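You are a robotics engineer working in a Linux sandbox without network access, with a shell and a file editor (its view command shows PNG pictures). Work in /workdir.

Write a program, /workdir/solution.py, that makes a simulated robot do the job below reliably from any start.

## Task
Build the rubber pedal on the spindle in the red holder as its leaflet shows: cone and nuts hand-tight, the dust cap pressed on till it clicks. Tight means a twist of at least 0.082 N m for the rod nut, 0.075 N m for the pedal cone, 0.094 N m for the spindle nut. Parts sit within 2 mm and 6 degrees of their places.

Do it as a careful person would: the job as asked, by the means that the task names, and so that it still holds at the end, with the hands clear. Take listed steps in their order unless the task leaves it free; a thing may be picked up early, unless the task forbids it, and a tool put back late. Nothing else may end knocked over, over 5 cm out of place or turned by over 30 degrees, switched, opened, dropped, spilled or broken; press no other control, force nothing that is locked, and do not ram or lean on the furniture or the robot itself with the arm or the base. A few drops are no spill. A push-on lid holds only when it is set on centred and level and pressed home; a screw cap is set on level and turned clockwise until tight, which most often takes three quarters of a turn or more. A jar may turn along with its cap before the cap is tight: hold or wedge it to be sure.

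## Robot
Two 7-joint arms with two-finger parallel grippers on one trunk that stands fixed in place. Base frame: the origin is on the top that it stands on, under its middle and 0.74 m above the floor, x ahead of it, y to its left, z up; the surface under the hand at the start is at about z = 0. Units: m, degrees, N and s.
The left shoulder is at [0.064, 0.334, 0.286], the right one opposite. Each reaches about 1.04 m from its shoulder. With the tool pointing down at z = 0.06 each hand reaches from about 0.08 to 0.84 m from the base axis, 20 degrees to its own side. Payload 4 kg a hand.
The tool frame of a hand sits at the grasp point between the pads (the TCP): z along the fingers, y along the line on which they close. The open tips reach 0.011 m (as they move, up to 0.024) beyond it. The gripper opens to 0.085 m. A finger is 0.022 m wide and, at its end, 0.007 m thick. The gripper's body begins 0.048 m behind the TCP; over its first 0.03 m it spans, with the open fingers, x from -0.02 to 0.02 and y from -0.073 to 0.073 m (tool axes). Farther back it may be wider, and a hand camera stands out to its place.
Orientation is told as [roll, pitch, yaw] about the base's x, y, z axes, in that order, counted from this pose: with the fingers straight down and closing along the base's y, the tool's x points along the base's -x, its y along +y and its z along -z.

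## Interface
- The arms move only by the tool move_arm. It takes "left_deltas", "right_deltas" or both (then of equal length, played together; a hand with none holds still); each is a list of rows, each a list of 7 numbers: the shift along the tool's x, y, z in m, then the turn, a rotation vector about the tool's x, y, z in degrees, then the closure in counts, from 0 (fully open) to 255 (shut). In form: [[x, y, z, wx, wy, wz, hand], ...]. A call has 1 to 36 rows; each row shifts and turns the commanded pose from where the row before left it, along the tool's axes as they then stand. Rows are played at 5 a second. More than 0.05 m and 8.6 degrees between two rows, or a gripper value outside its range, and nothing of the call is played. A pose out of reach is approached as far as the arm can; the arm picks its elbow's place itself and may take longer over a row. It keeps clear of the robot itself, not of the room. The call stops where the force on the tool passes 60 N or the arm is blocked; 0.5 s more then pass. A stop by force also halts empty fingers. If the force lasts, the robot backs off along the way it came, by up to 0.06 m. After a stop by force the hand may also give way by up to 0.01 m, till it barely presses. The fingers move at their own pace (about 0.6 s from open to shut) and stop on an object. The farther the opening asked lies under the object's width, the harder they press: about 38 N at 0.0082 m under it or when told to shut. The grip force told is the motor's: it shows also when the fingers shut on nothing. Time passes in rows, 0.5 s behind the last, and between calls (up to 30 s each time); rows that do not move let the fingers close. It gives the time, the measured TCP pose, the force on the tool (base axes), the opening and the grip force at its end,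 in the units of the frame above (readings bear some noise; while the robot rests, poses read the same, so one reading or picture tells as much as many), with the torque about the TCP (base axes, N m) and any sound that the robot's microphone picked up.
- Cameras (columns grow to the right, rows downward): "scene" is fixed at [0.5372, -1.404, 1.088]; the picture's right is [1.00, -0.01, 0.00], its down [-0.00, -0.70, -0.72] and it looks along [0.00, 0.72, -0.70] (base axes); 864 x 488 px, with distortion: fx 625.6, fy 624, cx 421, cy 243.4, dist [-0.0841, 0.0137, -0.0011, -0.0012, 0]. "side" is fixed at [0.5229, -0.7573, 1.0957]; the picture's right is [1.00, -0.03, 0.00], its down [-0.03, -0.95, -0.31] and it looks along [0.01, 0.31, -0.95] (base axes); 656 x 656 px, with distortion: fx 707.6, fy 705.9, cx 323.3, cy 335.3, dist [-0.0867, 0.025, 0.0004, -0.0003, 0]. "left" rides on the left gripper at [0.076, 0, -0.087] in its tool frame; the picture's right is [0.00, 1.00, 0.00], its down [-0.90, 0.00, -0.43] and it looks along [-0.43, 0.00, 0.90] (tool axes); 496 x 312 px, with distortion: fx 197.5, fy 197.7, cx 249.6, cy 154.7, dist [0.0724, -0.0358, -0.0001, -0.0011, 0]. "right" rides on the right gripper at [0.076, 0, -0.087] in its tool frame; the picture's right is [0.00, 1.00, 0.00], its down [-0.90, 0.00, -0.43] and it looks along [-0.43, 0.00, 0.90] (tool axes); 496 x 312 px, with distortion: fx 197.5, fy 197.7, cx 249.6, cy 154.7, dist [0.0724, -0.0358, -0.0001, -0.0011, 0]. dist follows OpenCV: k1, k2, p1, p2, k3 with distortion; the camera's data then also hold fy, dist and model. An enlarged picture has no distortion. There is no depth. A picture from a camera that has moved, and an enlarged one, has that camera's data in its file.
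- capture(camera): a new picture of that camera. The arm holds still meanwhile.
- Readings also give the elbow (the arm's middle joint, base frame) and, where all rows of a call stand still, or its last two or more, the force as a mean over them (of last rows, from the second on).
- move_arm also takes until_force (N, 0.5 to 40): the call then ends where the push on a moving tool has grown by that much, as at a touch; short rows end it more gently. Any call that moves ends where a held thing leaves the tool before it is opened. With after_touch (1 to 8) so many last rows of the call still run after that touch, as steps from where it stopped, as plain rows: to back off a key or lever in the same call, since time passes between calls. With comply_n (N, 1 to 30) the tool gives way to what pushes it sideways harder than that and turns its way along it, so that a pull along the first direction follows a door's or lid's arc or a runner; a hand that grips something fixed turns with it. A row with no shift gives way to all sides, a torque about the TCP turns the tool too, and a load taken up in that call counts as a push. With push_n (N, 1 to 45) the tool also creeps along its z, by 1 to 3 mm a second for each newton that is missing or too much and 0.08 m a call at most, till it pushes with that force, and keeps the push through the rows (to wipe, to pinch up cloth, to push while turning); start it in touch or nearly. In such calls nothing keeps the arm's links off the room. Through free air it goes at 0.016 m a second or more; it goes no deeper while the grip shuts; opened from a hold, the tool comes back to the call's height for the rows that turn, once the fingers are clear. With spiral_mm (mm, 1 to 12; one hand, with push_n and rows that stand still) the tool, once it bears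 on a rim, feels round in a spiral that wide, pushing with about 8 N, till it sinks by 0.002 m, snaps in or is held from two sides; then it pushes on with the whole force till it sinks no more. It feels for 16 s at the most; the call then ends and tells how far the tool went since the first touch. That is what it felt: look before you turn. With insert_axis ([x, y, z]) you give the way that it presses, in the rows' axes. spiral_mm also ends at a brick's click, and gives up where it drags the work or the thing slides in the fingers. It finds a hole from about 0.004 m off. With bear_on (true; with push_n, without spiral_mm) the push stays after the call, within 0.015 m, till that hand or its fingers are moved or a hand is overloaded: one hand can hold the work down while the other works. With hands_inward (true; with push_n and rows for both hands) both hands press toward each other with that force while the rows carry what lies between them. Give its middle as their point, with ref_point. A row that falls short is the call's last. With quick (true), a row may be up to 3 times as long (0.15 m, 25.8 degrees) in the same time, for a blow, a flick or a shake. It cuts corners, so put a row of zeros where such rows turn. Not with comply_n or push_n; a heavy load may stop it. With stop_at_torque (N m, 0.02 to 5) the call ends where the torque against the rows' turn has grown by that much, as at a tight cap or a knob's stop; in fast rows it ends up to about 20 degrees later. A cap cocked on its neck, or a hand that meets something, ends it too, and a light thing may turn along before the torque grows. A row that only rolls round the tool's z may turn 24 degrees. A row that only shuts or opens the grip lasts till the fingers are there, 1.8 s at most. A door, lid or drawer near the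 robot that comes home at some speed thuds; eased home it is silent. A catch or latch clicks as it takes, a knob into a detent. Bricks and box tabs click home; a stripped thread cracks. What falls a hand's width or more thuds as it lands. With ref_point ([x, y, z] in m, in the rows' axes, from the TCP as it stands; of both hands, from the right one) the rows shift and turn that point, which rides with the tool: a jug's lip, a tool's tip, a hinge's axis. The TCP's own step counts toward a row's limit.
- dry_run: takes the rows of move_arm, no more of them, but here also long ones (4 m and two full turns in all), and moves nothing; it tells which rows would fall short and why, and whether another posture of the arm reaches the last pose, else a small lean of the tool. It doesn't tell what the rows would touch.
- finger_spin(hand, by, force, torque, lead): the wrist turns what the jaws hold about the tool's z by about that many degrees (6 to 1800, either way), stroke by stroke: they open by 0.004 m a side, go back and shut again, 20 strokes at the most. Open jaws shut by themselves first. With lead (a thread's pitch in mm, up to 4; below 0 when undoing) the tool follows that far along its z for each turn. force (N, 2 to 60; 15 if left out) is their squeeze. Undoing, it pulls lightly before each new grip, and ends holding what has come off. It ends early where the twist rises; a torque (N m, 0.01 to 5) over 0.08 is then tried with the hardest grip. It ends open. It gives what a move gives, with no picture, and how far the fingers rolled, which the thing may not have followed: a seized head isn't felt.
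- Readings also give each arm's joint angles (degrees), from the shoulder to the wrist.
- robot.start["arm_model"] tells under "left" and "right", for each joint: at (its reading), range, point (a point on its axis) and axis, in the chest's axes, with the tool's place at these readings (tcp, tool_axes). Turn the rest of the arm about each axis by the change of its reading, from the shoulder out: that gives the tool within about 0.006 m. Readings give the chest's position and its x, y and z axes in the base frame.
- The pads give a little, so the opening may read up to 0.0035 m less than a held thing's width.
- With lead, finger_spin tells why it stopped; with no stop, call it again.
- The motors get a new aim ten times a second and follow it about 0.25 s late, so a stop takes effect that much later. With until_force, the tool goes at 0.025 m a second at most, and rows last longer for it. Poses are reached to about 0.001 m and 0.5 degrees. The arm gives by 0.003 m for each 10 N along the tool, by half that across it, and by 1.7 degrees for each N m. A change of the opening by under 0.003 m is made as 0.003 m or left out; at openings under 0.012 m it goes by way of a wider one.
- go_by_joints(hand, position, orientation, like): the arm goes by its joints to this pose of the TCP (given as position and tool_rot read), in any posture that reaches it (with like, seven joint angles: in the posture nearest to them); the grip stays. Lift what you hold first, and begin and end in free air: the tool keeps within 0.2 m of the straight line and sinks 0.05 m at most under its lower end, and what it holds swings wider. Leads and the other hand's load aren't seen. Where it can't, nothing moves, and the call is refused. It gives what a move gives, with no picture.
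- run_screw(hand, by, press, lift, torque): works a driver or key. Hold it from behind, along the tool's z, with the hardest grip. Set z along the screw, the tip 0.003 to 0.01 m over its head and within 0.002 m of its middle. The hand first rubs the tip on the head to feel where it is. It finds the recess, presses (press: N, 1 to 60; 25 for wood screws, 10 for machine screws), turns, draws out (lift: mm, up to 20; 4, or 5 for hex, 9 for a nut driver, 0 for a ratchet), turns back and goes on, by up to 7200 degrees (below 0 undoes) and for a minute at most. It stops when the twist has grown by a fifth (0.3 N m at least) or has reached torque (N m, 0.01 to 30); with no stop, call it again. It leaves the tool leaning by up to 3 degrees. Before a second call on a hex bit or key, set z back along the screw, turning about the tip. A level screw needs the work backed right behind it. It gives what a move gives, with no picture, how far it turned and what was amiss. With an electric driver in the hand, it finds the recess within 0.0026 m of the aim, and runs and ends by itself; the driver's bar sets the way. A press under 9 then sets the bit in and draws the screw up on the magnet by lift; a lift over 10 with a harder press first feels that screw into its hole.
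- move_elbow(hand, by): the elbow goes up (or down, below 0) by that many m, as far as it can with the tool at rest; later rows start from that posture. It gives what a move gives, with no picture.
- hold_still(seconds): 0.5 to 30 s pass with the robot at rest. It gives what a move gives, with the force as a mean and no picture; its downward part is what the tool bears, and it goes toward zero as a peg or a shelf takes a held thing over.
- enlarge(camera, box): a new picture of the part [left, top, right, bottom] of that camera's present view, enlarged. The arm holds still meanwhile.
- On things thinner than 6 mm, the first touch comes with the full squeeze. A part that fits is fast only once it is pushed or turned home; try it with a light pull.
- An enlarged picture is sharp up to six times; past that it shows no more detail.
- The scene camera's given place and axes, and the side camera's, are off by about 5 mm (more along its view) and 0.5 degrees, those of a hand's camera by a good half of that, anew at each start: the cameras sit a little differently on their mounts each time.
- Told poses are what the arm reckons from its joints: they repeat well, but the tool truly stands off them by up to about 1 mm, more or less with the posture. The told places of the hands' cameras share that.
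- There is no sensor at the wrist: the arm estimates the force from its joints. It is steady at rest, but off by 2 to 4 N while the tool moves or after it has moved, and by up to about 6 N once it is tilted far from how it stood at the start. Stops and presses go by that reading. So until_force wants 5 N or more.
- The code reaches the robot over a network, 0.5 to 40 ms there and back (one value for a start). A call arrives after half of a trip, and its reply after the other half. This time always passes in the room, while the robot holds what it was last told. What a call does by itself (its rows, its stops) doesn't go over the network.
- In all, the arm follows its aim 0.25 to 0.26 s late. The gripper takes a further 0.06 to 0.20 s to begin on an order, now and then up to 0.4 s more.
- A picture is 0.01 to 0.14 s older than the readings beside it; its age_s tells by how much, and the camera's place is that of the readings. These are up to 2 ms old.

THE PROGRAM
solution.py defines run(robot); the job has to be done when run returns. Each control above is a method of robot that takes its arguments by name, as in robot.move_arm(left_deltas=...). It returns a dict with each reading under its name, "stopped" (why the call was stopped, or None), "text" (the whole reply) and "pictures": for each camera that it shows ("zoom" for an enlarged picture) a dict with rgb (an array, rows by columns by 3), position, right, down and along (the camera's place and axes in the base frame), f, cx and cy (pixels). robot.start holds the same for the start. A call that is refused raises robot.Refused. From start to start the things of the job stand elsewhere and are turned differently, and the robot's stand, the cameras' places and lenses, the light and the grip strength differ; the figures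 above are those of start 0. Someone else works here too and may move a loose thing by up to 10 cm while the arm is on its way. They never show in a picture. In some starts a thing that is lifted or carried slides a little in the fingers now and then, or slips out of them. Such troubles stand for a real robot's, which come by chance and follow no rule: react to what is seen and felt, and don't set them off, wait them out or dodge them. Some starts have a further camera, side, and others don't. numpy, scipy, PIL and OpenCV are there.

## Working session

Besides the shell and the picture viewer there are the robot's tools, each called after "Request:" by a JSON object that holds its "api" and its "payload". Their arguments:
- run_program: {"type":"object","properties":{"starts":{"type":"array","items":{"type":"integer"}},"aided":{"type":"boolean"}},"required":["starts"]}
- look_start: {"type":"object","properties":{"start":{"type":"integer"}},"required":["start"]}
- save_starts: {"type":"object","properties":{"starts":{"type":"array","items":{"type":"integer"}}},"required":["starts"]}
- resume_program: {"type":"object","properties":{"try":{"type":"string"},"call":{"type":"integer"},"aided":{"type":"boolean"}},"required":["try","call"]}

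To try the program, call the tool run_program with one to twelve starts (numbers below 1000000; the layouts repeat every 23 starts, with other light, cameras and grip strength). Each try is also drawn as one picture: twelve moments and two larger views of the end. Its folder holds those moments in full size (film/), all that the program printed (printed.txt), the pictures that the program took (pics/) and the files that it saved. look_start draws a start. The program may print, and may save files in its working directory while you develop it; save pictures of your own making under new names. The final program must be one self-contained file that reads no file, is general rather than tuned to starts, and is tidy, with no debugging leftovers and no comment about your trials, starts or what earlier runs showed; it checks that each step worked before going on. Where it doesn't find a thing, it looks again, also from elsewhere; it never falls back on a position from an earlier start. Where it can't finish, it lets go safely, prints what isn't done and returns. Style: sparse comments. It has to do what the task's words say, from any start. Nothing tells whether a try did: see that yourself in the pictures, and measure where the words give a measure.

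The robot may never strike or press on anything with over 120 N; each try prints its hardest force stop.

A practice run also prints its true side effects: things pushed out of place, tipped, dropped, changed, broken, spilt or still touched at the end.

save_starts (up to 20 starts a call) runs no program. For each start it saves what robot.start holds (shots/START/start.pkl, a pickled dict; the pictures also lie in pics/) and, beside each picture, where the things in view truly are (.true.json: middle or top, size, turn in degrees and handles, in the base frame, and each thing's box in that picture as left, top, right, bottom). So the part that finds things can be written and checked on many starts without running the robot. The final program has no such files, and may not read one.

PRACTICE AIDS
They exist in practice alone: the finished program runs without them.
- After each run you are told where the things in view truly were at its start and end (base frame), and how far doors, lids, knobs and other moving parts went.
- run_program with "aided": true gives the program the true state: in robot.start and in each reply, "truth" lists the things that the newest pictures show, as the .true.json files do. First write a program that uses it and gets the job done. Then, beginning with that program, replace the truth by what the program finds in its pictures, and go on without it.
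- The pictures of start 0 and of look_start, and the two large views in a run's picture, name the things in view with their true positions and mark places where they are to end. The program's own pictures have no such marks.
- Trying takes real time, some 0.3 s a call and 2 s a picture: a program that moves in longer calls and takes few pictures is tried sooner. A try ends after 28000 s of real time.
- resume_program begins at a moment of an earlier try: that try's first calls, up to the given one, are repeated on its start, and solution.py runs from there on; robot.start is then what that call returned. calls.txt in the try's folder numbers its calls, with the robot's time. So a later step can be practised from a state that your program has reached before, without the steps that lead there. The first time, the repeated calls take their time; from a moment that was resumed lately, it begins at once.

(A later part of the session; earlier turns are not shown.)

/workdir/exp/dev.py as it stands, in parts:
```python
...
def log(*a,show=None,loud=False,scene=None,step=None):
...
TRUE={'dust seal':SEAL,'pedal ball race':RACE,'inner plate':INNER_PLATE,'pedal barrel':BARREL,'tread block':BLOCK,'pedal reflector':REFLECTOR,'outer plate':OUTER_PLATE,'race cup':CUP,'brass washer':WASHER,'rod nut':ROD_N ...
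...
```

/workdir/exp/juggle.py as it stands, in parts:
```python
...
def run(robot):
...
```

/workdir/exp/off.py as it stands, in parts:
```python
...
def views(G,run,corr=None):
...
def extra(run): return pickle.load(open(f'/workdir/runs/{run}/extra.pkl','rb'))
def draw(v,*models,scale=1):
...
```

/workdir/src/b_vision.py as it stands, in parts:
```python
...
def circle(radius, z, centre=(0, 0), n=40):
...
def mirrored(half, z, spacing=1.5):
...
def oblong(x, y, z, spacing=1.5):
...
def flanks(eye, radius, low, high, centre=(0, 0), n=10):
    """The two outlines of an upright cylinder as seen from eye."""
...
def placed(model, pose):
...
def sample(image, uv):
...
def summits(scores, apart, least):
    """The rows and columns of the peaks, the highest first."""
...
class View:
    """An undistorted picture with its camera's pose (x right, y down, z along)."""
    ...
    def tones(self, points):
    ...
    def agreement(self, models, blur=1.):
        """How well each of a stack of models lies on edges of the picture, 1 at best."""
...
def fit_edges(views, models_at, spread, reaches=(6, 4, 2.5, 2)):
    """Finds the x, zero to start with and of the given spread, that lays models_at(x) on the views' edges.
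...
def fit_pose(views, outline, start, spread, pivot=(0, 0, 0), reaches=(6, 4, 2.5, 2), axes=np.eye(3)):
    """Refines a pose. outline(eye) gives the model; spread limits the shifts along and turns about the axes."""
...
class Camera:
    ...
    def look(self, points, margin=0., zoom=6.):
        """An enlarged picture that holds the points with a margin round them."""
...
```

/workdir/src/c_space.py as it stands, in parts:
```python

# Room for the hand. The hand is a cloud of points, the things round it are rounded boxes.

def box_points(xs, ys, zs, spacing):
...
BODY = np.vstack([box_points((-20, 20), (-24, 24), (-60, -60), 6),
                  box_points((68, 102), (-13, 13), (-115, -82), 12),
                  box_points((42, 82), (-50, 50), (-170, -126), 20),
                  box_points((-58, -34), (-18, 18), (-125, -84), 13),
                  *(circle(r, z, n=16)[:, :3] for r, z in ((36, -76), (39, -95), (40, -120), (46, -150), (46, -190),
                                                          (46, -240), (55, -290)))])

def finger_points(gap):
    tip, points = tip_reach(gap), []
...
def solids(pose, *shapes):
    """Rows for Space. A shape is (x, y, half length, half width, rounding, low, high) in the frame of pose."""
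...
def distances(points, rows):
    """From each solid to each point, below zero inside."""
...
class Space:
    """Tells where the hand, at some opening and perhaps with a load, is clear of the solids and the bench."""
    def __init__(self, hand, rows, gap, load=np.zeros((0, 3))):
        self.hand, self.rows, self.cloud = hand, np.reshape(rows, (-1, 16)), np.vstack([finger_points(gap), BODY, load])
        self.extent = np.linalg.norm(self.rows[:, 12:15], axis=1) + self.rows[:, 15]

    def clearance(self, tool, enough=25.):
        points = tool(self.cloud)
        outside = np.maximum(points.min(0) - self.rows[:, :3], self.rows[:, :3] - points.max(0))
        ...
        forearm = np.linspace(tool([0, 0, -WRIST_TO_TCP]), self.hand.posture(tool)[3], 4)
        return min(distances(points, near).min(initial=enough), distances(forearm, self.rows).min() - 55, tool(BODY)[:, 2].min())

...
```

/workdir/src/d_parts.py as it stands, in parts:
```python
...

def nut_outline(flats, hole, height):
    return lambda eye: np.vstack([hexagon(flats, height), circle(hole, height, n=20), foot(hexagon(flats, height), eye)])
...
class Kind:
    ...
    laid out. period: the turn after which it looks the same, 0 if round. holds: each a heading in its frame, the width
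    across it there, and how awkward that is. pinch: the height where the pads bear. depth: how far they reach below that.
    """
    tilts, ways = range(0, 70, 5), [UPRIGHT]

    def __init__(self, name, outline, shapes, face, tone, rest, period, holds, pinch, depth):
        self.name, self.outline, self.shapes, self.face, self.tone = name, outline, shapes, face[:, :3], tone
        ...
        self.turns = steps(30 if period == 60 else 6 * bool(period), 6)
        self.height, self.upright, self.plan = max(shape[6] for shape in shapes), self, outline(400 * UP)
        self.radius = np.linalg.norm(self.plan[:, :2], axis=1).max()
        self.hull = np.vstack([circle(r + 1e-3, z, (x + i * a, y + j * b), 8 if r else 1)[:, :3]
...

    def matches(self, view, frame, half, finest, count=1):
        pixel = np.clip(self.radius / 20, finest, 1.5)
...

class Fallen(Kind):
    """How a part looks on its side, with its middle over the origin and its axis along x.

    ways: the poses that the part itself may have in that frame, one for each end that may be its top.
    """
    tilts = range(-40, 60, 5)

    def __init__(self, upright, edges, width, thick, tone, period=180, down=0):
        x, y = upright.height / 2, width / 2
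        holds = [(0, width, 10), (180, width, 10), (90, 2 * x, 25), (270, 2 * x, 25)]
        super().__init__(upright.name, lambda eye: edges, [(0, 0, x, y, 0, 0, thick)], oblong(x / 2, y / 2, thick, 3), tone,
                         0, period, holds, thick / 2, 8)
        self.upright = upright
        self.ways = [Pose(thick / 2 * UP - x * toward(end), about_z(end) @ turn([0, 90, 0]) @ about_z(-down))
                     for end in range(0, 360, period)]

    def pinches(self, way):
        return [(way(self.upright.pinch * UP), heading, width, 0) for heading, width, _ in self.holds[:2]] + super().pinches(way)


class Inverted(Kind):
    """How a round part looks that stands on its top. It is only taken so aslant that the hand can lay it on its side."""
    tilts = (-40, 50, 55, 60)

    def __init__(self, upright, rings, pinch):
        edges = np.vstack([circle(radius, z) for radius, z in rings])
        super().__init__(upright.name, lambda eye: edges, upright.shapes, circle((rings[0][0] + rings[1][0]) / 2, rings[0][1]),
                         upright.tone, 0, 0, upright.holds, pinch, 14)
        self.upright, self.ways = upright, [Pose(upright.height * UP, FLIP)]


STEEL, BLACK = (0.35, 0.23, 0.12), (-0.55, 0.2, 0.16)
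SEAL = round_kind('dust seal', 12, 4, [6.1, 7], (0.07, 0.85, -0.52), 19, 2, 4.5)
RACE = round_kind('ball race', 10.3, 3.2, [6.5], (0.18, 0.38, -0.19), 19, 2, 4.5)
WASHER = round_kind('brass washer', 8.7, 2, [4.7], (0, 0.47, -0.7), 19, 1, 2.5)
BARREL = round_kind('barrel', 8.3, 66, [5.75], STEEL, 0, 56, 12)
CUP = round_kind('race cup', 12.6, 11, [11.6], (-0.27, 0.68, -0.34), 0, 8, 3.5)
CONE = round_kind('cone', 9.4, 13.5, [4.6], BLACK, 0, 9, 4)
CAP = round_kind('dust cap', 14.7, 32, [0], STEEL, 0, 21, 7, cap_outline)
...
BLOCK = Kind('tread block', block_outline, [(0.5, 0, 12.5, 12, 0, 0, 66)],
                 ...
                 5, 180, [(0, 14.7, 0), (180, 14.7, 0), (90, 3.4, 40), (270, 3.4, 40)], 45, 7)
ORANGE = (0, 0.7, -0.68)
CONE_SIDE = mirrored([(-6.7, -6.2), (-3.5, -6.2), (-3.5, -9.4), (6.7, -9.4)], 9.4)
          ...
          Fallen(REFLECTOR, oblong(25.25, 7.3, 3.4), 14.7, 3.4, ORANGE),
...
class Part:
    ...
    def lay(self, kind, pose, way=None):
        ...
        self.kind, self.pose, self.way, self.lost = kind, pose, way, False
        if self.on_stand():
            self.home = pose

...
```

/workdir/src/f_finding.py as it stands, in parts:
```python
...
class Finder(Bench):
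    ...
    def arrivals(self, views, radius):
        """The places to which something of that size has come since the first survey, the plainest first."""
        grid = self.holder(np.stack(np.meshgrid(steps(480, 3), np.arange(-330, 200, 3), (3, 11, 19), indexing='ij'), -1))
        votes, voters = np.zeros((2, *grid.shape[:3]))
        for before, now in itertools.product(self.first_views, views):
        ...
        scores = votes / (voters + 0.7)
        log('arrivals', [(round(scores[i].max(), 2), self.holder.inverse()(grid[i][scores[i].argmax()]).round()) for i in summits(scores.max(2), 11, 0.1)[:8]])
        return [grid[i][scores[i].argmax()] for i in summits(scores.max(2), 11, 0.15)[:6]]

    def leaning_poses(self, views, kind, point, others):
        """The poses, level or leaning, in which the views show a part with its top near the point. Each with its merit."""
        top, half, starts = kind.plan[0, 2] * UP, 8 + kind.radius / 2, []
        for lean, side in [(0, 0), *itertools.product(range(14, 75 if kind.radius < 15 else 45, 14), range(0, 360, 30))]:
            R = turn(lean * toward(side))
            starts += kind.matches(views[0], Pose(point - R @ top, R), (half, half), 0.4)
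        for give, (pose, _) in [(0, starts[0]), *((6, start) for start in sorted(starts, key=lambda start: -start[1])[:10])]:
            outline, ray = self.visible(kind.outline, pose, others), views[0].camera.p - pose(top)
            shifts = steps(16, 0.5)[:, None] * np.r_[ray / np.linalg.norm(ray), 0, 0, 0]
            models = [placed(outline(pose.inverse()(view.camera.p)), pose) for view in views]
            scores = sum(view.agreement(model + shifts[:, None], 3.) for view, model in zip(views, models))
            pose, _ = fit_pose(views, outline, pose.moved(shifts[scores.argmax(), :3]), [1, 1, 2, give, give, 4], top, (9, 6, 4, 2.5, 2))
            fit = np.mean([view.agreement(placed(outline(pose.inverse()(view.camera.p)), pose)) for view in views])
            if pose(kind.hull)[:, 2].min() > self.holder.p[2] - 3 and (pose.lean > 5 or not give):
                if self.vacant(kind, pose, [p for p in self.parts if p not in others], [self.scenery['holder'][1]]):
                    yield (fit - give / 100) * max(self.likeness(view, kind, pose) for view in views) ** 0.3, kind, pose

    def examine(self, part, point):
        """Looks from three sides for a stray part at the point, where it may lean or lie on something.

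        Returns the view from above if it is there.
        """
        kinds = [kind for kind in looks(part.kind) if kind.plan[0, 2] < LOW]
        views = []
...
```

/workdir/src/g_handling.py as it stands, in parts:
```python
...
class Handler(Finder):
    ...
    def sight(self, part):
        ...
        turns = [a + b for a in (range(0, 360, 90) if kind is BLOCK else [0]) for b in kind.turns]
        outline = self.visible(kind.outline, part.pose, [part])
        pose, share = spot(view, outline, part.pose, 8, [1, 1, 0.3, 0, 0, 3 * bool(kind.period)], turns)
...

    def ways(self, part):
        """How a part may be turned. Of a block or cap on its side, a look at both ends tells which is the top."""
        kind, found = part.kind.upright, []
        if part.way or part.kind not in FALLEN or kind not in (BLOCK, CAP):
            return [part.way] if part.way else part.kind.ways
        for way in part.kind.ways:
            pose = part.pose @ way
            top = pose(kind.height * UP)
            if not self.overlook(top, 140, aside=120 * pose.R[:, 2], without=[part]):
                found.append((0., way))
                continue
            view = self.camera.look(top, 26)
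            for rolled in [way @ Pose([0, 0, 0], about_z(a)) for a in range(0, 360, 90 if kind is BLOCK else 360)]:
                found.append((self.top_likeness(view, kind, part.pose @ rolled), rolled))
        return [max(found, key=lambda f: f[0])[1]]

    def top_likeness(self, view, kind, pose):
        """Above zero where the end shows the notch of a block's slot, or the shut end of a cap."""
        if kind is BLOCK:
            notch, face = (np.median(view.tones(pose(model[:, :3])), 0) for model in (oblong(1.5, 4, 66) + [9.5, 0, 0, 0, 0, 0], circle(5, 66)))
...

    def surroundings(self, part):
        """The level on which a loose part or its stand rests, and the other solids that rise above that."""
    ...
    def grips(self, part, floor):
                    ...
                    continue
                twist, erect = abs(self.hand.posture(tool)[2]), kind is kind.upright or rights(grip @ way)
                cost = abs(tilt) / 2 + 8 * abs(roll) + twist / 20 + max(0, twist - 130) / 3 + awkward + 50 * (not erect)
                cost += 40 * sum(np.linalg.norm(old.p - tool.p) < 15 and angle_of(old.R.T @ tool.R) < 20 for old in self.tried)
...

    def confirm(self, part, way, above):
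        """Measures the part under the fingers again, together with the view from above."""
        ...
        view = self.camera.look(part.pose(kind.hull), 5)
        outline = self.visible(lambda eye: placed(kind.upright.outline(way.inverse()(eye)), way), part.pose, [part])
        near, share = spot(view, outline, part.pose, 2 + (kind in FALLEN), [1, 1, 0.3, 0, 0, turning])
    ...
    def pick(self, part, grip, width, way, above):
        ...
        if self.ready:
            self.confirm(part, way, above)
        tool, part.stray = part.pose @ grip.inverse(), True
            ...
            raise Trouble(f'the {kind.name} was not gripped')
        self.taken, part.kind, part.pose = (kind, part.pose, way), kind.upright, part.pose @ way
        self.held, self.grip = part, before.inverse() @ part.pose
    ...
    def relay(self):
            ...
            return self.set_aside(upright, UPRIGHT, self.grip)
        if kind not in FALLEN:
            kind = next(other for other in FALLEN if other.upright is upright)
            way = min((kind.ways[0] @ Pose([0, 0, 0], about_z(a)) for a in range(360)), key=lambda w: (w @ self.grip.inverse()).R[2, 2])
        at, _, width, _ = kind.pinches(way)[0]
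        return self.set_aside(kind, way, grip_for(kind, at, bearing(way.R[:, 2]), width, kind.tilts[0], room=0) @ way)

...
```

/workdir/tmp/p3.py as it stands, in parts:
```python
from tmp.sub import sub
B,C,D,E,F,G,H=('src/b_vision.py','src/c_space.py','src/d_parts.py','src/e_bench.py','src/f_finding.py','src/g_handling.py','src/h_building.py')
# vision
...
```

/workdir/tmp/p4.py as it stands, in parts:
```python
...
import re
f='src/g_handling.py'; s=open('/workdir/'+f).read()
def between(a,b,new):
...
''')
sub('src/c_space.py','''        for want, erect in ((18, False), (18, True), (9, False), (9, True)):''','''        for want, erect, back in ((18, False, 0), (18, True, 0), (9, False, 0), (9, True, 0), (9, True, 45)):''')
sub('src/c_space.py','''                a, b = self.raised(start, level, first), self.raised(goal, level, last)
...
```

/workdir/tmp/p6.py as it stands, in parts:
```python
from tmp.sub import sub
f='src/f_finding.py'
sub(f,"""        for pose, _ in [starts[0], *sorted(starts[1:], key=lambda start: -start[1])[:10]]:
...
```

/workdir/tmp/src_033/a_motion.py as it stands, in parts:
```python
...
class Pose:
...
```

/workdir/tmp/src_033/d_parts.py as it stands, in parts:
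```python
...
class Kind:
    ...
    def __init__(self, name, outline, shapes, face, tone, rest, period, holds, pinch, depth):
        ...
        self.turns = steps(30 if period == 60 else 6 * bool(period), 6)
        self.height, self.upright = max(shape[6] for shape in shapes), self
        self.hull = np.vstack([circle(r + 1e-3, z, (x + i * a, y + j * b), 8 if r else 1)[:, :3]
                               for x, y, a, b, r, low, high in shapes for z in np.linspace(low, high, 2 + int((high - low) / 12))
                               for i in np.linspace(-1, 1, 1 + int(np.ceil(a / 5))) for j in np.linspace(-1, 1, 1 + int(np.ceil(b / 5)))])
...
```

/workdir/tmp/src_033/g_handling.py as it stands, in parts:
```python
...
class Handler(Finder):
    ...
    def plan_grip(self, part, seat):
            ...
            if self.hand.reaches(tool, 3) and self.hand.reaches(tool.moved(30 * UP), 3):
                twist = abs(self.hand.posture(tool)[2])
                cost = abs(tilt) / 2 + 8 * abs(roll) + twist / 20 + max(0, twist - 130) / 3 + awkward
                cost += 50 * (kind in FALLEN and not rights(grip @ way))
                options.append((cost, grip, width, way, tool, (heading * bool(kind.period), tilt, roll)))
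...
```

View /workdir/tmp/m1.png

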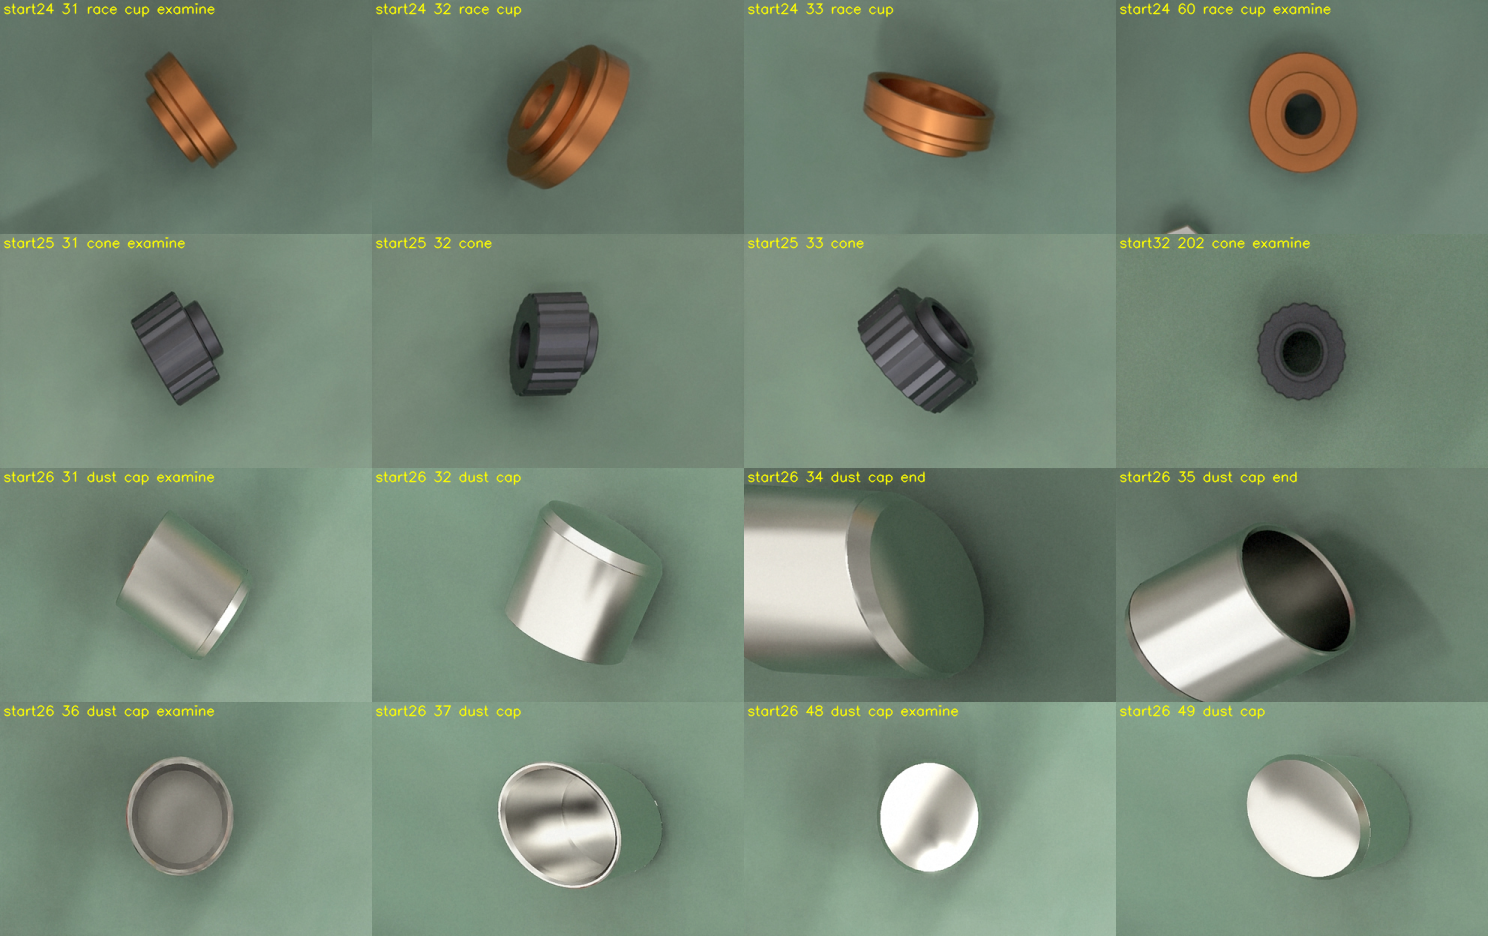

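```bash
cd /workdir && cat > tmp/t64.py <<'EOF'
from tmp.st import *
j=job_at('034_start36/state_0.pkl'); H=j.holder
R=attitude([-29.55,30,0]); face=H([65.13,49.61,9.6]); tip=finger_points(0)@R.T
tool=Pose(face-tip[tip[:,2]<tip[:,2].min()+0.5].mean(0),R)
for z in (15,0):
  T=tool.moved(z*UP+[1,1,0]); print(T.inverse()(H([[0,0,139.5],[0,0,120],[0,0,100]])).round(1).tolist(), Space(j.hand,j.scenery['holder'],0).clearance(T))
print(len(finger_points(0)),len(BODY))
EOF
./py tmp/t64.py; sed -n '281,284p' runs/034_start36/calls.txt | cut -c1-400; grep -n "^.282\|^.4[0-9][0-9]. STOPPED.*60 N\|60 N" runs/034_start36/log.txt | cut -c1-60
```

```text
[[-19.8, 31.6, -113.5], [-29.5, 31.6, -96.6], [-39.5, 31.6, -79.3]] 3.655341290422239
[[-12.3, 31.6, -126.5], [-22.0, 31.6, -109.6], [-32.0, 31.6, -92.3]] 1.6198415506485908
416 358
281 394.2 s move_arm
282 397.4 s move_arm
283 397.4 s enlarge
284 398.4 s hold_still
83:[282] STOPPED move_arm stopped in row 13 (right hand): th
84:[282] TROUBLE a move was stopped: stopped in row 13 (righ
192:[769] STOPPED move_arm stopped in row 14 (right hand): t
193:[769] TROUBLE a move was stopped: stopped in row 14 (rig
197:[781] STOPPED move_arm stopped in row 14 (right hand): t
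198:[781] TROUBLE a move was stopped: stopped in row 14 (rig
```

```bash
cd /workdir && cat > tmp/p7.py <<'EOF'
from tmp.sub import sub
f='src/c_space.py'
sub(f,'''def finger_points(gap):''','''SHELL = [(0, 0, 0, 0, 38, -135, -76), (0, 0, 0, 0, 46, -290, -135), (85, 0, 17, 13, 0, -115, -82),
         (62, 0, 20, 50, 0, -170, -126), (-46, 0, 12, 18, 0, -125, -84), (0, 0, 12, 63, 0, -92, -60)]


def finger_points(gap):''')
sub(f,'''        self.extent = np.linalg.norm(self.rows[:, 12:15], axis=1) + self.rows[:, 15]
''','''        self.extent = np.linalg.norm(self.rows[:, 12:15], axis=1) + self.rows[:, 15]
        pins = self.rows[self.rows[:, [12, 13, 15]].max(1) <= 4]
        self.pin_ends, self.shell = pins[:, :3] + (pins[:, 14:15] - 4) * UP, np.array(solids(Pose([0, 0, 0]), *SHELL))
''')
sub(f,'''        return min(distances(points, near).min(initial=enough), distances(forearm, self.rows).min() - 55, tool(BODY)[:, 2].min())''',
'''        return min(distances(points, near).min(initial=enough), distances(forearm, self.rows).min() - 55, tool(BODY)[:, 2].min(),
                   distances(tool.inverse()(self.pin_ends), self.shell).min() - 4)''')
sub(f,"# Room for the hand. The hand is a cloud of points, the things round it are rounded boxes.","# Room for the hand. The hand is a cloud of points, the things round it are rounded boxes.\n# Thin pins could pass between the points, so their ends are also held against the hand's shell.")
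f='src/f_finding.py'
sub(f,'''        grid = self.holder(np.stack(np.meshgrid(steps(480, 3), np.arange(-330, 200, 3), (3, 11, 19), indexing='ij'), -1))
''','''        z, x, y = np.meshgrid((3, 11, 19), steps(480, 3), np.arange(-330, 200, 3), indexing='ij')
        grid = self.holder(np.stack([x, y, z], -1))
''')
s=open(f).read(); i=s.index("        log('arrivals'"); j=s.index("    def leaning_poses")
s=s[:i]+'''        log('arrivals', [(round(scores[:, i, j].max(), 2), self.holder.inverse()(grid[scores[:, i, j].argmax(), i, j]).round()) for i, j in summits(scores.max(0), 11, 0.1)[:8]])
        return [grid[scores[:, i, j].argmax(), i, j] for i, j in summits(scores.max(0), 11, 0.15)[:6]]

'''+s[j:]; open(f,'w').write(s)
f='src/d_parts.py'
sub(f,'''        if self.on_stand():
            self.home = pose''','''        if self.on_stand() and not self.stray:
            self.home = pose''')
sub(f,'''def nut_outline(''','''def lathe(*profile):
    """The outline, from any side, of a turned part. Its section has these corners (radius, height), first up its outside."""
    section = cv2.fillPoly(np.zeros((700, 180), np.uint8), [np.int32(10 * np.array(profile) + 5.5)], 1)
    section = cv2.erode(section, np.ones((3, 3)))
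    rims = np.vstack([circle(r, z, n=int(16 + 3 * r)) for r, z in profile if r > 0])
    walls = [(r, low, high) for (r, low), (above, high) in zip(profile, profile[1:]) if r == above and high > low + 2]

    def outline(eye):
        model = np.vstack([rims, *(flanks(eye, r, low, high, n=int(min(high - low, 20))) for r, low, high in walls)])
        sight = eye - model[:, :3]
        rays = model[:, None, :3] + (sight / np.linalg.norm(sight, axis=1, keepdims=True))[:, None] * np.arange(0.5, 45, 0.6)[:, None]
        return model[~sample(section, 10 * np.dstack([np.hypot(rays[..., 0], rays[..., 1]), rays[..., 2]]) + 5).any(1)]
    return outline


def nut_outline(''')
f='src/g_handling.py'
sub(f,'''        self.taken, part.kind''','''        self.tried.pop()
        self.taken, part.kind''')
sub(f,'''                twist, erect = abs(self.hand.posture(tool)[2]), kind is kind.upright or rights(grip @ way)
''','''                twist = abs(self.hand.posture(tool)[2])
                erect = kind is kind.upright or (rights(grip @ way) if kind in FALLEN else abs(tilt) > 38)
''')
sub(f,"        if kind not in FALLEN:\n            kind = next(","        if kind not in FALLEN and abs(self.grip.R[2, 2]) < 0.79:\n            kind = next(")
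sub(f,"width, kind.tilts[0], room=0)","width, -40, room=0)")
EOF
./py tmp/p7.py; ./py tmp/t64.py
cat > tmp/t65.py <<'EOF'
# profile fits from lying / inverted parts
from tmp.st import *
import sys
lathe=G['lathe']
PROF={'cup':([8.6,3,12.6,11,11.6,5.7,4.6],lambda p:[(p[0],0),(p[0],p[1]),(p[2],p[1]),(p[2],p[3]),(p[4],p[3]),(p[4],p[5]),(p[6],p[5]),(p[6],0)]),
 'cone':([6.2,3.3,9.4,13.5,4.6],lambda p:[(p[0],0),(p[0],p[1]),(p[2],p[1]),(p[2],p[3]),(p[4],p[3]),(p[4],0)]),
 'cap':([14.7,27.3,13.6,29.85,13.3],lambda p:[(p[0],0),(p[0],p[1]),(p[2],p[3]),(0,p[3]),(0,p[3]-1.5),(p[4]-1,p[3]-1.5),(p[4],p[1]-1),(p[4],0)]),
 'barrel':([8.3,66,5.75],lambda p:[(p[0],0),(p[0],p[1]),(p[2],p[1]),(p[2],0)])}
def fit(name,run,n,c,up=None):
    V=views(G,run)[n:n+3]; H=Pose(*extra(run)['holder']); p0,f=PROF[name]; p0=np.array(p0,float); o=lathe(*f(p0)); h=max(z for r,z in f(p0)); r=max(r for r,z in f(p0))
    best=[]
    for yaw in (range(0,360,6) if up is None else [0]):
        R=about_z(yaw)@turn([0,90,0]) if up is None else FLIP; s=Pose(H([*c,r if up is None else h/2])-R@[0,0,h/2],R)
        sh=np.pad(lattice(steps(7,1),steps(7,1),[0]),((0,0),(0,3))); sc=sum(v.agreement(placed(o(s.inverse()(v.camera.p)),s)+sh[:,None],2.) for v in V); best.append((sc.max(),s.moved(sh[sc.argmax(),:3])))
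    pose=max(best,key=lambda b:b[0])[1]; pose,share=fit_pose(V,o,pose,[1,1,1,3,3,3],h/2*UP)
    ms=[o(pose.inverse()(v.camera.p)) for v in V]; P0=np.array(f(p0))
    def models(x):
        P=np.array(f(p0+x[6:])); q=pose.turned(x[3:6],pose(h/2*UP)).moved(x[:3]); out=[]
        for m in ms:
            rho=np.hypot(m[:,0],m[:,1]); k=np.argmin(np.abs(rho[:,None]-P0[:,0])*5+np.abs(m[:,2:3]-P0[:,1]),1); mm=m.copy(); mm[:,:2]*=(P[k,0]/rho)[:,None]; mm[:,2]+=P[k,1]-P0[k,1]; out.append(placed(mm,q))
        return out
    x,sh2=fit_edges(V,models,[1,1,1,2,2,2]+[0.7]*len(p0),(5,4,3,2.5,2))
    print(name,run[-2:],n,(p0+x[6:]).round(1),round(share,2),round(sh2,2),'z',round(H.inverse()(pose(h/2*UP))[2]+x[2],1),'lean',round(pose.lean))
    return [draw(v,m) for v,m in zip(V,models(x))]
ims=[]
for a in [('cup','034_start24',31,(-199.7,59.5)),('cup','034_start27',31,(178,-141)),('cup','034_start31',34,(-139.8,58.6)),('cup','034_start24',60,(150.9,-4.9),1),('cup','034_start31',73,(90.7,-81.4),1),
 ('cone','034_start25',31,(-140,21.7)),('cone','034_start29',31,(100.8,-140.4)),('cone','034_start32',205,(121,-80)),('cone','034_start32',202,(111.9,-73.9),1),
 ('cap','034_start26',31,(58.3,-120.7)),('cap','034_start30',31,(-140,41.5)),('cap','034_start32',39,(177.7,-139)),('cap','034_start33',58,(-40,-122)),('cap','034_start35',55,(73.8,36.4)),('cap','034_start26',36,(59,-119),1),('cap','034_start33',55,(93.6,-67.9),1),
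 ('barrel','034_start33',271,(158.5,-38.7))]: ims.append(fit(*a))
sheet([im[60:260,120:380] for i in (0,3,5,8,9,11,14) for im in ims[i]],6,scale=1.,labels=['']*21)
EOF
OMP_NUM_THREADS=1 ./py tmp/t65.py
```

```text
[[-19.8, 31.6, -113.5], [-29.5, 31.6, -96.6], [-39.5, 31.6, -79.3]] -3.6268070682226394
[[-12.3, 31.6, -126.5], [-22.0, 31.6, -109.6], [-32.0, 31.6, -92.3]] -7.326375532153328
416 358
cup 24 31 [ 8.5  3.1 12.8 10.5 12.4  5.7  5.2] 0.45 0.67 z 12.7 lean 90
cup 27 31 [ 8.5  3.3 13.  10.5 12.2  5.7  5.2] 0.57 0.71 z 12.3 lean 91
cup 31 34 [ 8.7  3.2 12.8 10.5 11.7  4.9  5.2] 0.51 0.7 z 12.9 lean 91
cup 24 60 [ 8.7  2.6 12.7 10.7 11.6  5.7  4.3] 0.6 0.7 z 4.6 lean 178
cup 31 73 [ 8.6  3.  12.7 11.  11.6  4.8  4.4] 0.69 0.78 z 4.5 lean 178
cone 25 31 [ 5.8  3.1  9.5 13.1  4.1] 0.5 0.74 z 9.2 lean 90
cone 29 31 [ 5.6  3.3  9.4 13.6  4.7] 0.67 0.76 z 9.2 lean 90
cone 32 205 [ 5.8  3.   9.5 13.5  4.6] 0.52 0.62 z 9.4 lean 88
cone 32 202 [ 5.6  3.3  9.5 13.3  4.6] 0.49 0.65 z 6.6 lean 179
cap 26 31 [14.9 26.9 13.6 29.5 13.3] 0.6 0.72 z 13.8 lean 89
cap 30 31 [14.8 26.4 13.5 29.4 13.3] 0.6 0.75 z 15.0 lean 90
cap 32 39 [14.3 26.7 13.5 29.6 13.3] 0.31 0.56 z 14.7 lean 88
cap 33 58 [14.9 27.  13.9 29.5 14.1] 0.49 0.68 z 13.6 lean 89
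cap 35 55 [14.8 26.4 13.1 29.4 13.1] 0.46 0.74 z 14.4 lean 90
cap 26 36 [14.7 27.2 13.4 29.8 13.3] 0.58 0.59 z 16.0 lean 180
cap 33 55 [14.7 27.  13.4 29.8 13.2] 0.54 0.56 z 15.7 lean 180
barrel 33 271 [ 8.4 65.6  5.7] 0.57 0.66 z 7.6 lean 89
```

View /workdir/tmp/m1.png

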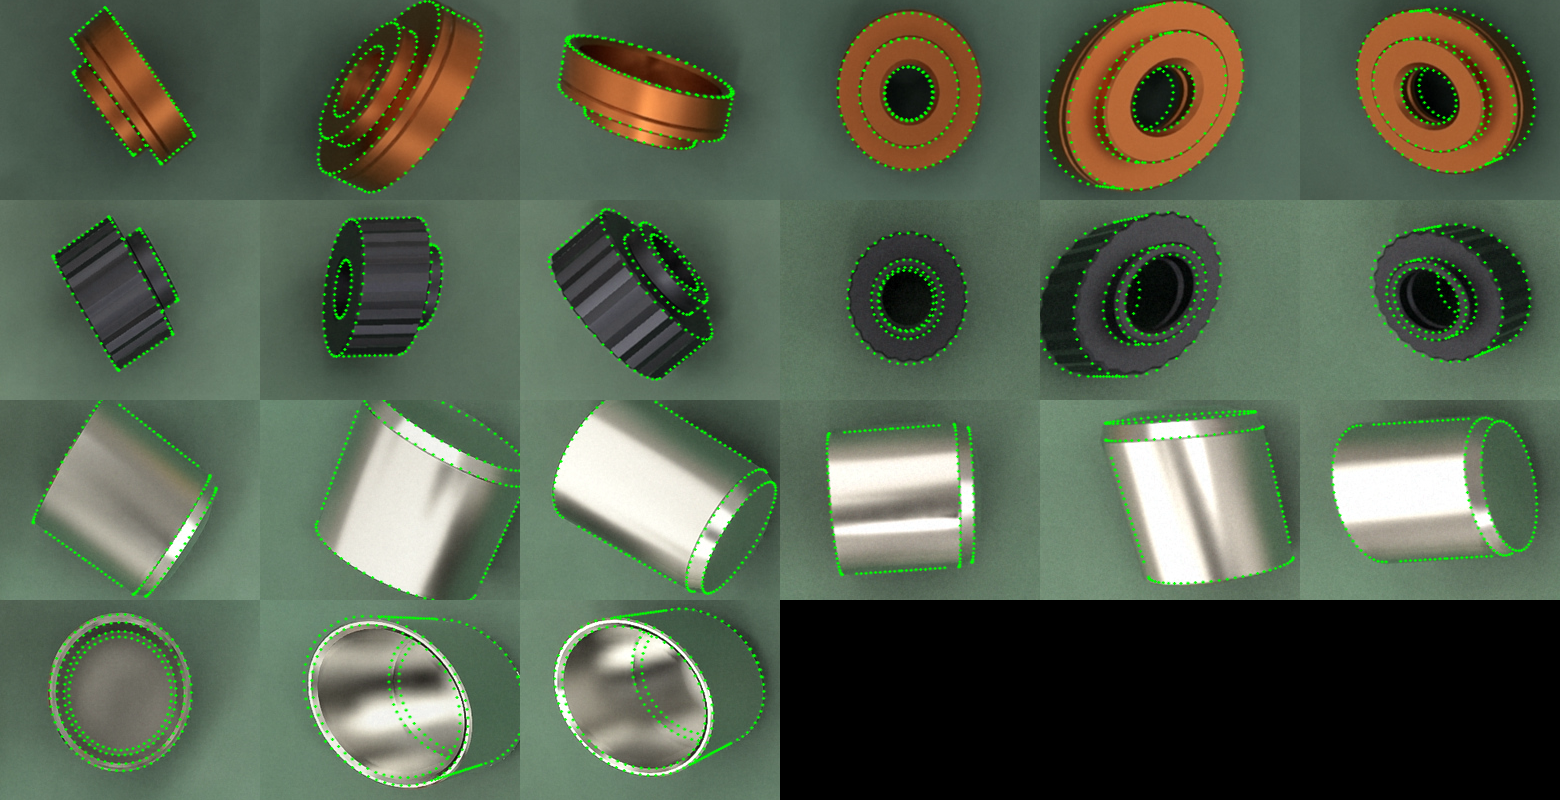

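```bash
cd /workdir && cat > tmp/p8.py <<'EOF'
from tmp.sub import sub
def between(f,a,b,new):
    f='/workdir/'+f; s=open(f).read(); i=s.index(a); j=s.index(b,i); open(f,'w').write(s[:i]+new+s[j:])
f='src/d_parts.py'
sub(f,'''def nut_outline(''','''def posed(outline, pose):
    return lambda eye: placed(outline(pose.inverse()(eye)), pose)


def nut_outline(''')
sub(f,"rest, period, holds, pinch, depth):","rest, period, holds, pinch, depth, plan=None):")
sub(f,"        self.height, self.upright, self.plan = max(shape[6] for shape in shapes), self, outline(400 * UP)\n",
"        self.height, self.upright = max(shape[6] for shape in shapes), self\n        self.plan = outline(400 * UP) if plan is None else plan\n")
sub(f,"    across it there, and how awkward that is. pinch: the height where the pads bear. depth: how far they reach below that.\n",
"    across it there, and how awkward that is. pinch: the height where the pads bear. depth: how far they reach below that.\n    plan: the flat outline by which it is sought from above.\n")
between(f,"class Fallen(Kind):","STEEL, BLACK =",'''class Fallen(Kind):
    """How a part looks on its side, with its middle over the origin and its axis along x.

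    ways: the poses that the part itself may have in that frame, one for each end that may be its top.
    """
    tilts = range(-40, 60, 5)

    def __init__(self, upright, plan, width, thick, tone, period=180, down=0):
        x, y = upright.height / 2, width / 2
        ways = [Pose(thick / 2 * UP - x * toward(end), about_z(end) @ turn([0, 90, 0]) @ about_z(-down)) for end in range(0, 360, period)]
        outline = posed(TURNED[upright], ways[0]) if upright in TURNED else lambda eye: plan
        holds = [(0, width, 10), (180, width, 10), (90, 2 * x, 25), (270, 2 * x, 25)]
        super().__init__(upright.name, outline, [(0, 0, x, y, 0, 0, thick)], oblong(x / 2, y / 2, thick, 3), tone,
                         0, period, holds, thick / 2, 8, plan)
        self.upright, self.ways = upright, ways

    def pinches(self, way):
        return [(way(self.upright.pinch * UP), heading, width, 0) for heading, width, _ in self.holds[:2]] + super().pinches(way)

    def unrolled(self, pose):
        """A turned part looks the same however it has rolled."""
        roll = bearing(pose.R[2, :0:-1]) * (self.upright in TURNED)
        return pose.turned(-roll * pose.R[:, 0], pose(self.pinch * UP))


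class Inverted(Kind):
    """How a turned part looks that stands on its top."""
    tilts = (-40, 0, 15, 30, 50, 55, 60)

    def __init__(self, upright, rings, pinch):
        way, (outer, z), (inner, _) = Pose(upright.height * UP, FLIP), *rings
        super().__init__(upright.name, posed(TURNED[upright], way), upright.shapes, circle((outer + inner) / 2, z), upright.tone,
                         0, 0, upright.holds, pinch, 14, np.vstack([circle(*ring) for ring in rings]))
        self.upright, self.ways = upright, [way]


''')
sub(f,'''    def matches(self, view, frame, half, finest, count=1):''','''    def unrolled(self, pose):
        return pose

    def matches(self, view, frame, half, finest, count=1):''')
between(f,"ORANGE = ","KIT = ",'''TURNED = {BARREL: lathe((8.3, 0), (8.3, 66), (5.75, 66), (5.75, 0)),
          CUP: lathe((8.6, 0), (8.6, 3.1), (12.7, 3.1), (12.7, 10.6), (11.7, 10.6), (11.7, 5.2), (4.5, 5.2), (4.8, 0)),
          CONE: lathe((5.8, 0), (5.8, 3.2), (9.4, 3.2), (9.4, 13.4), (4.6, 13.4), (4.6, 0)),
          CAP: lathe((14.8, 0), (14.8, 26.8), (13.5, 29.6), (0, 29.6), (0, 28), (12.5, 28), (13.3, 0))}
ORANGE = (0, 0.7, -0.68)
CONE_SIDE = mirrored([(-6.7, -5.8), (-3.5, -5.8), (-3.5, -9.4), (6.7, -9.4)], 9.4)
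CUP_SIDE = mirrored([(-5.5, -8.6), (-2.4, -8.6), (-2.4, -12.7), (5.1, -12.7)], 12.7)
FALLEN = [Fallen(BARREL, oblong(33, 6.3, 15), 16.6, 16.6, STEEL), Fallen(CAP, oblong(15, 11.5, 26), 29.4, 29.4, STEEL, 360),
          Fallen(BLOCK, oblong(33, 12.25, 24.5), 24.5, 24.5, BLACK), Fallen(CONE, CONE_SIDE, 18.8, 18.8, BLACK, 360),
          Fallen(REFLECTOR, oblong(25.25, 7.3, 3.4), 14.7, 3.4, ORANGE),
          Fallen(REFLECTOR, oblong(25.25, 1.7, 14.6), 3.4, 14.6, ORANGE, down=90),
          Fallen(CUP, CUP_SIDE, 25.2, 25.2, CUP.tone, 360)]
UPSET = FALLEN + [Inverted(CONE, [(9.4, 10.3), (4.6, 10.3)], 8), Inverted(CUP, [(12.7, 7.9), (8.6, 7.9)], 6),
                  Inverted(CAP, [(14.7, 32), (13.3, 32)], 18)]
''')
f='src/f_finding.py'
between(f,"    def leaning_poses(","    def examine(",'''    def leaning_poses(self, views, kind, point, others):
        """The poses, level or leaning, in which the views show a part with its top near the point. Each with its merit."""
        outline, top, half, starts = TURNED.get(kind, kind.outline), kind.plan[0, 2] * UP, 8 + kind.radius / 2, []
        for lean, side in [(0, 0), *itertools.product(range(14, 75 if kind.radius < 15 else 45, 14), range(0, 360, 30))]:
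            R = turn(lean * toward(side))
            match, _ = kind.matches(views[0], Pose(point - R @ top, R), (half, half), 0.4)[0]
            for end in range(0, kind.period or 1, 180):
                pose = kind.unrolled(match @ Pose([0, 0, 0], about_z(end)))
                ray = views[0].camera.p - pose(top)
                shifts = steps(16, 0.8)[:, None] * np.r_[ray / np.linalg.norm(ray), 0, 0, 0]
                scores = sum(view.agreement(posed(outline, pose)(view.camera.p) + shifts[:, None], 3.) for view in views)
                starts.append((scores.max(), pose.moved(shifts[scores.argmax(), :3]), lean))
        best = sorted(starts, key=lambda start: -start[0])[:7]
        for give, pose in [(0, pose) for _, pose, lean in starts if not lean] + [(6, pose) for _, pose, _ in best]:
            shown = self.visible(outline, pose, others)
            for reaches in ((12, 9, 6), (6, 4, 2.5, 2)):
                pose = kind.unrolled(fit_pose(views, shown, pose, [1, 1, 2, give, give, 4], top, reaches)[0])
            fit = np.mean([view.agreement(posed(shown, pose)(view.camera.p)) for view in views])
            if pose(kind.hull)[:, 2].min() > self.holder.p[2] - 3.5 and (pose.lean > 5 or not give):
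                if self.vacant(kind, pose, [p for p in self.parts if p not in others], [self.scenery['holder'][1]]):
                    yield (fit - give / 150) * max(self.likeness(view, kind, pose) for view in views) ** 0.3, kind, pose

''')
f='src/g_handling.py'
sub(f,"self.visible(lambda eye: placed(kind.upright.outline(way.inverse()(eye)), way), part.pose, [part])","self.visible(kind.outline, part.pose, [part])")
sub(f,"def confirm(self, part, way, above)","def confirm(self, part, above)"); sub(f,"self.confirm(part, way, above)","self.confirm(part, above)")
between(f,"    def ways(self, part):","    def surroundings(",'''    def ways(self, part):
        """How a part may be turned. Of a block on its side, a look at both ends for the notch of its slot tells which is the top."""
        if part.way or part.kind not in FALLEN or part.kind.upright is not BLOCK:
            return [part.way] if part.way else part.kind.ways
        found = []
        for way in part.kind.ways:
            pose = part.pose @ way
            if not self.overlook(pose(66 * UP), 140, aside=120 * pose.R[:, 2], without=[part]):
                found.append((0.2, way))
                continue
            view = self.camera.look(pose(66 * UP), 26)
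            for rolled in [way @ Pose([0, 0, 0], about_z(a)) for a in range(0, 360, 90)]:
                notch, face = (np.median(view.tones((part.pose @ rolled)(model[:, :3])), 0)
                               for model in (oblong(1.5, 4, 66) + [9.5, 0, 0, 0, 0, 0], circle(5, 66)))
                log('end', np.linalg.norm(notch - face), show=(view, block_top_outline, part.pose @ rolled))
                found.append((np.linalg.norm(notch - face), rolled))
        return [max(found, key=lambda f: f[0])[1]]

''')
EOF
./py tmp/p8.py
cat > tmp/t66.py <<'EOF'
# replays the recorded examinations
from tmp.st import *
import sys
from multiprocessing import Pool
KINDS=G['KINDS']; TRUE=G['TRUE']; C={}
def setup(run,e):
    if run not in C: C.clear(); C[run]=job_at(run+'/state_0.pkl'),load(run)
    j,D=C[run]; j.parts=[]
    for n,p,h,lost in e['parts']:
        q=Part(KINDS[n]); q.pose=Pose(*p); q.home=h and Pose(*h); q.lost=lost; j.parts.append(q)
    V=[View(D[i],Pose(D[i]['cp'],D[i]['cR'])) for i in e['views']]
    return j,V,j.parts[e['i']]
def one(a):
    run,e=a; j,V,part=setup(run,e); it=iter(V); L=[]; G['log']=lambda *a,**k:L.append((a,k))
    n=[len(V)]
    def ov(*a,**k): n[0]-=1; return n[0]>=0
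    j.overlook=ov; j.camera.look=lambda *a,**k:next(it); t0=time.time(); part.stray=True
    out=j.examine(part,e['point']); t=e['truth']; s=f"{run[-2:]}#{e['views'][0]} {part.kind.name[-7:]} "
    if not L: return s+'none',None
    a,k=L[-1]; pose=k['show'][2]; kind=next(x for x in G['looks'](part.kind) if x.outline is k['show'][1]); mid=pose(kind.hull).mean(0)
    s+=f"{a[2][:3]} {a[5]:.2f} z{mid[2]-j.holder.p[2]:.0f} l{pose.lean:.0f} y{pose.yaw:.0f} "+(','.join(f'{v:.2f}'[1:] for v in a[6].values()) if len(a[6])>1 else '')
    if t: s+=f" |t{t['tilt']} d{np.linalg.norm(mid-1000*np.array(t['centre'])):.1f}"
    return s,[draw(v,placed(kind.outline(pose.inverse()(v.camera.p)),pose)) for v in V]
def cases(pat):
    out=[]
    for r in sorted(glob.glob('/workdir/runs/'+pat)):
        run=r.split('/')[-1]; seen=[]
        for e in extra(run)['exams']:
            key=e['point']
            if len(e['views'])>1 and (len(sys.argv)>2 or not any(np.linalg.norm(key-k)<(12 if run[-2:] in('36','33') else 5) for k in seen)): seen.append(key); out.append((run,e))
    return out
if __name__=='__main__':
    A=cases(sys.argv[1])
    if len(sys.argv)>2: A=[a for a in A if f"{a[0][-2:]}#{a[1]['views'][0]}" in sys.argv[2].split(',')]
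    with Pool(2) as P: R=P.map(one,A,4)
    print('; '.join(r[0] for r in R))
    if len(sys.argv)>2: sheet([im[30:282,90:406] for r in R if r[1] for im in r[1]],6,scale=0.8,labels=[r[0] for r in R if r[1] for im in r[1]])
EOF
time OMP_NUM_THREADS=1 timeout 570 ./py tmp/t66.py "034_start2*"
```

```text
24#31 ace cup Fal 0.70 z13 l0 y-30 .22,.70,.14 |t90 d1.1; 24#40 ace cup Kin 0.77 z6 l0 y0 .77,.18,.00 |t0 d0.4; 24#50 ace cup Kin 0.76 z6 l0 y-1 .76,.18,.00 |t0 d0.3; 24#60 ace cup Inv 0.73 z5 l0 y1 .54,.14,.73 |t180 d0.6; 24#63 ace cup Fal 0.68 z13 l0 y135 .05,.68,.16 |t90 d1.0; 24#69 ace cup Fal 0.67 z13 l0 y137 .25,.67,.15 |t90 d0.7; 24#78 ace cup Kin 0.77 z6 l0 y0 .77,.05,.00 |t0 d0.2; 24#93 rod nut Kin 0.91 z4 l0 y-0  |t0 d0.7; 24#107 rod nut Kin 0.86 z4 l0 y25  |t180 d0.6; 24#122 rod nut Kin 0.85 z5 l0 y50 ; 24#132 rod nut Kin 0.84 z4 l0 y22 ; 24#154 flector Fal 0.93 z6 l12 y142 ; 24#157 flector Fal 0.94 z7 l12 y142 ; 24#163 flector Fal 0.93 z1 l0 y118 ; 24#173 flector Fal 0.92 z3 l0 y112 ; 24#188 ll race Kin 0.63 z12 l0 y0 ; 25#31 cone Fal 0.71 z9 l0 y136 .00,.71,.26 |t90 d0.7; 26#31 ust cap Fal 0.66 z14 l0 y-135 .22,.66,.00; 26#58 ust cap Kin 0.73 z19 l0 y0 .73,.25,.68; 26#77 ust cap Fal 0.65 z18 l19 y-158 .29,.65,.19; 26#154 dle nut Kin 0.90 z3 l0 y18  |t0 d1.8; 26#164 dle nut Kin 0.66 z7 l44 y19  |t43 d1.0; 26#170 dle nut Kin 0.86 z3 l0 y43  |t0 d0.9; 26#185 ll race Kin 0.38 z12 l0 y0  |t0 d42.1; 26#191 ll race none; 27#31 ace cup Fal 0.72 z12 l0 y105 .18,.72,.17 |t90 d1.4; 27#43 ace cup Fal 0.75 z13 l0 y112 .12,.75,.13 |t90 d0.7; 28#34 cone Kin 0.77 z7 l0 y-0 .77,.27,.50 |t0 d0.8; 28#44 cone Kin 0.70 z7 l0 y0 .70,.30,.46 |t0 d0.7; 28#54 cone Fal 0.60 z8 l0 y-174 .31,.60,.27 |t90 d1.1; 28#57 cone Fal 0.69 z9 l0 y-105 .30,.69,.29 |t90 d0.9; 29#31 cone Fal 0.70 z9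 l0 y-152 .25,.70,.25 |t90 d0.7
real	1m11.425s
user	2m7.079s
sys	0m0.362s
```

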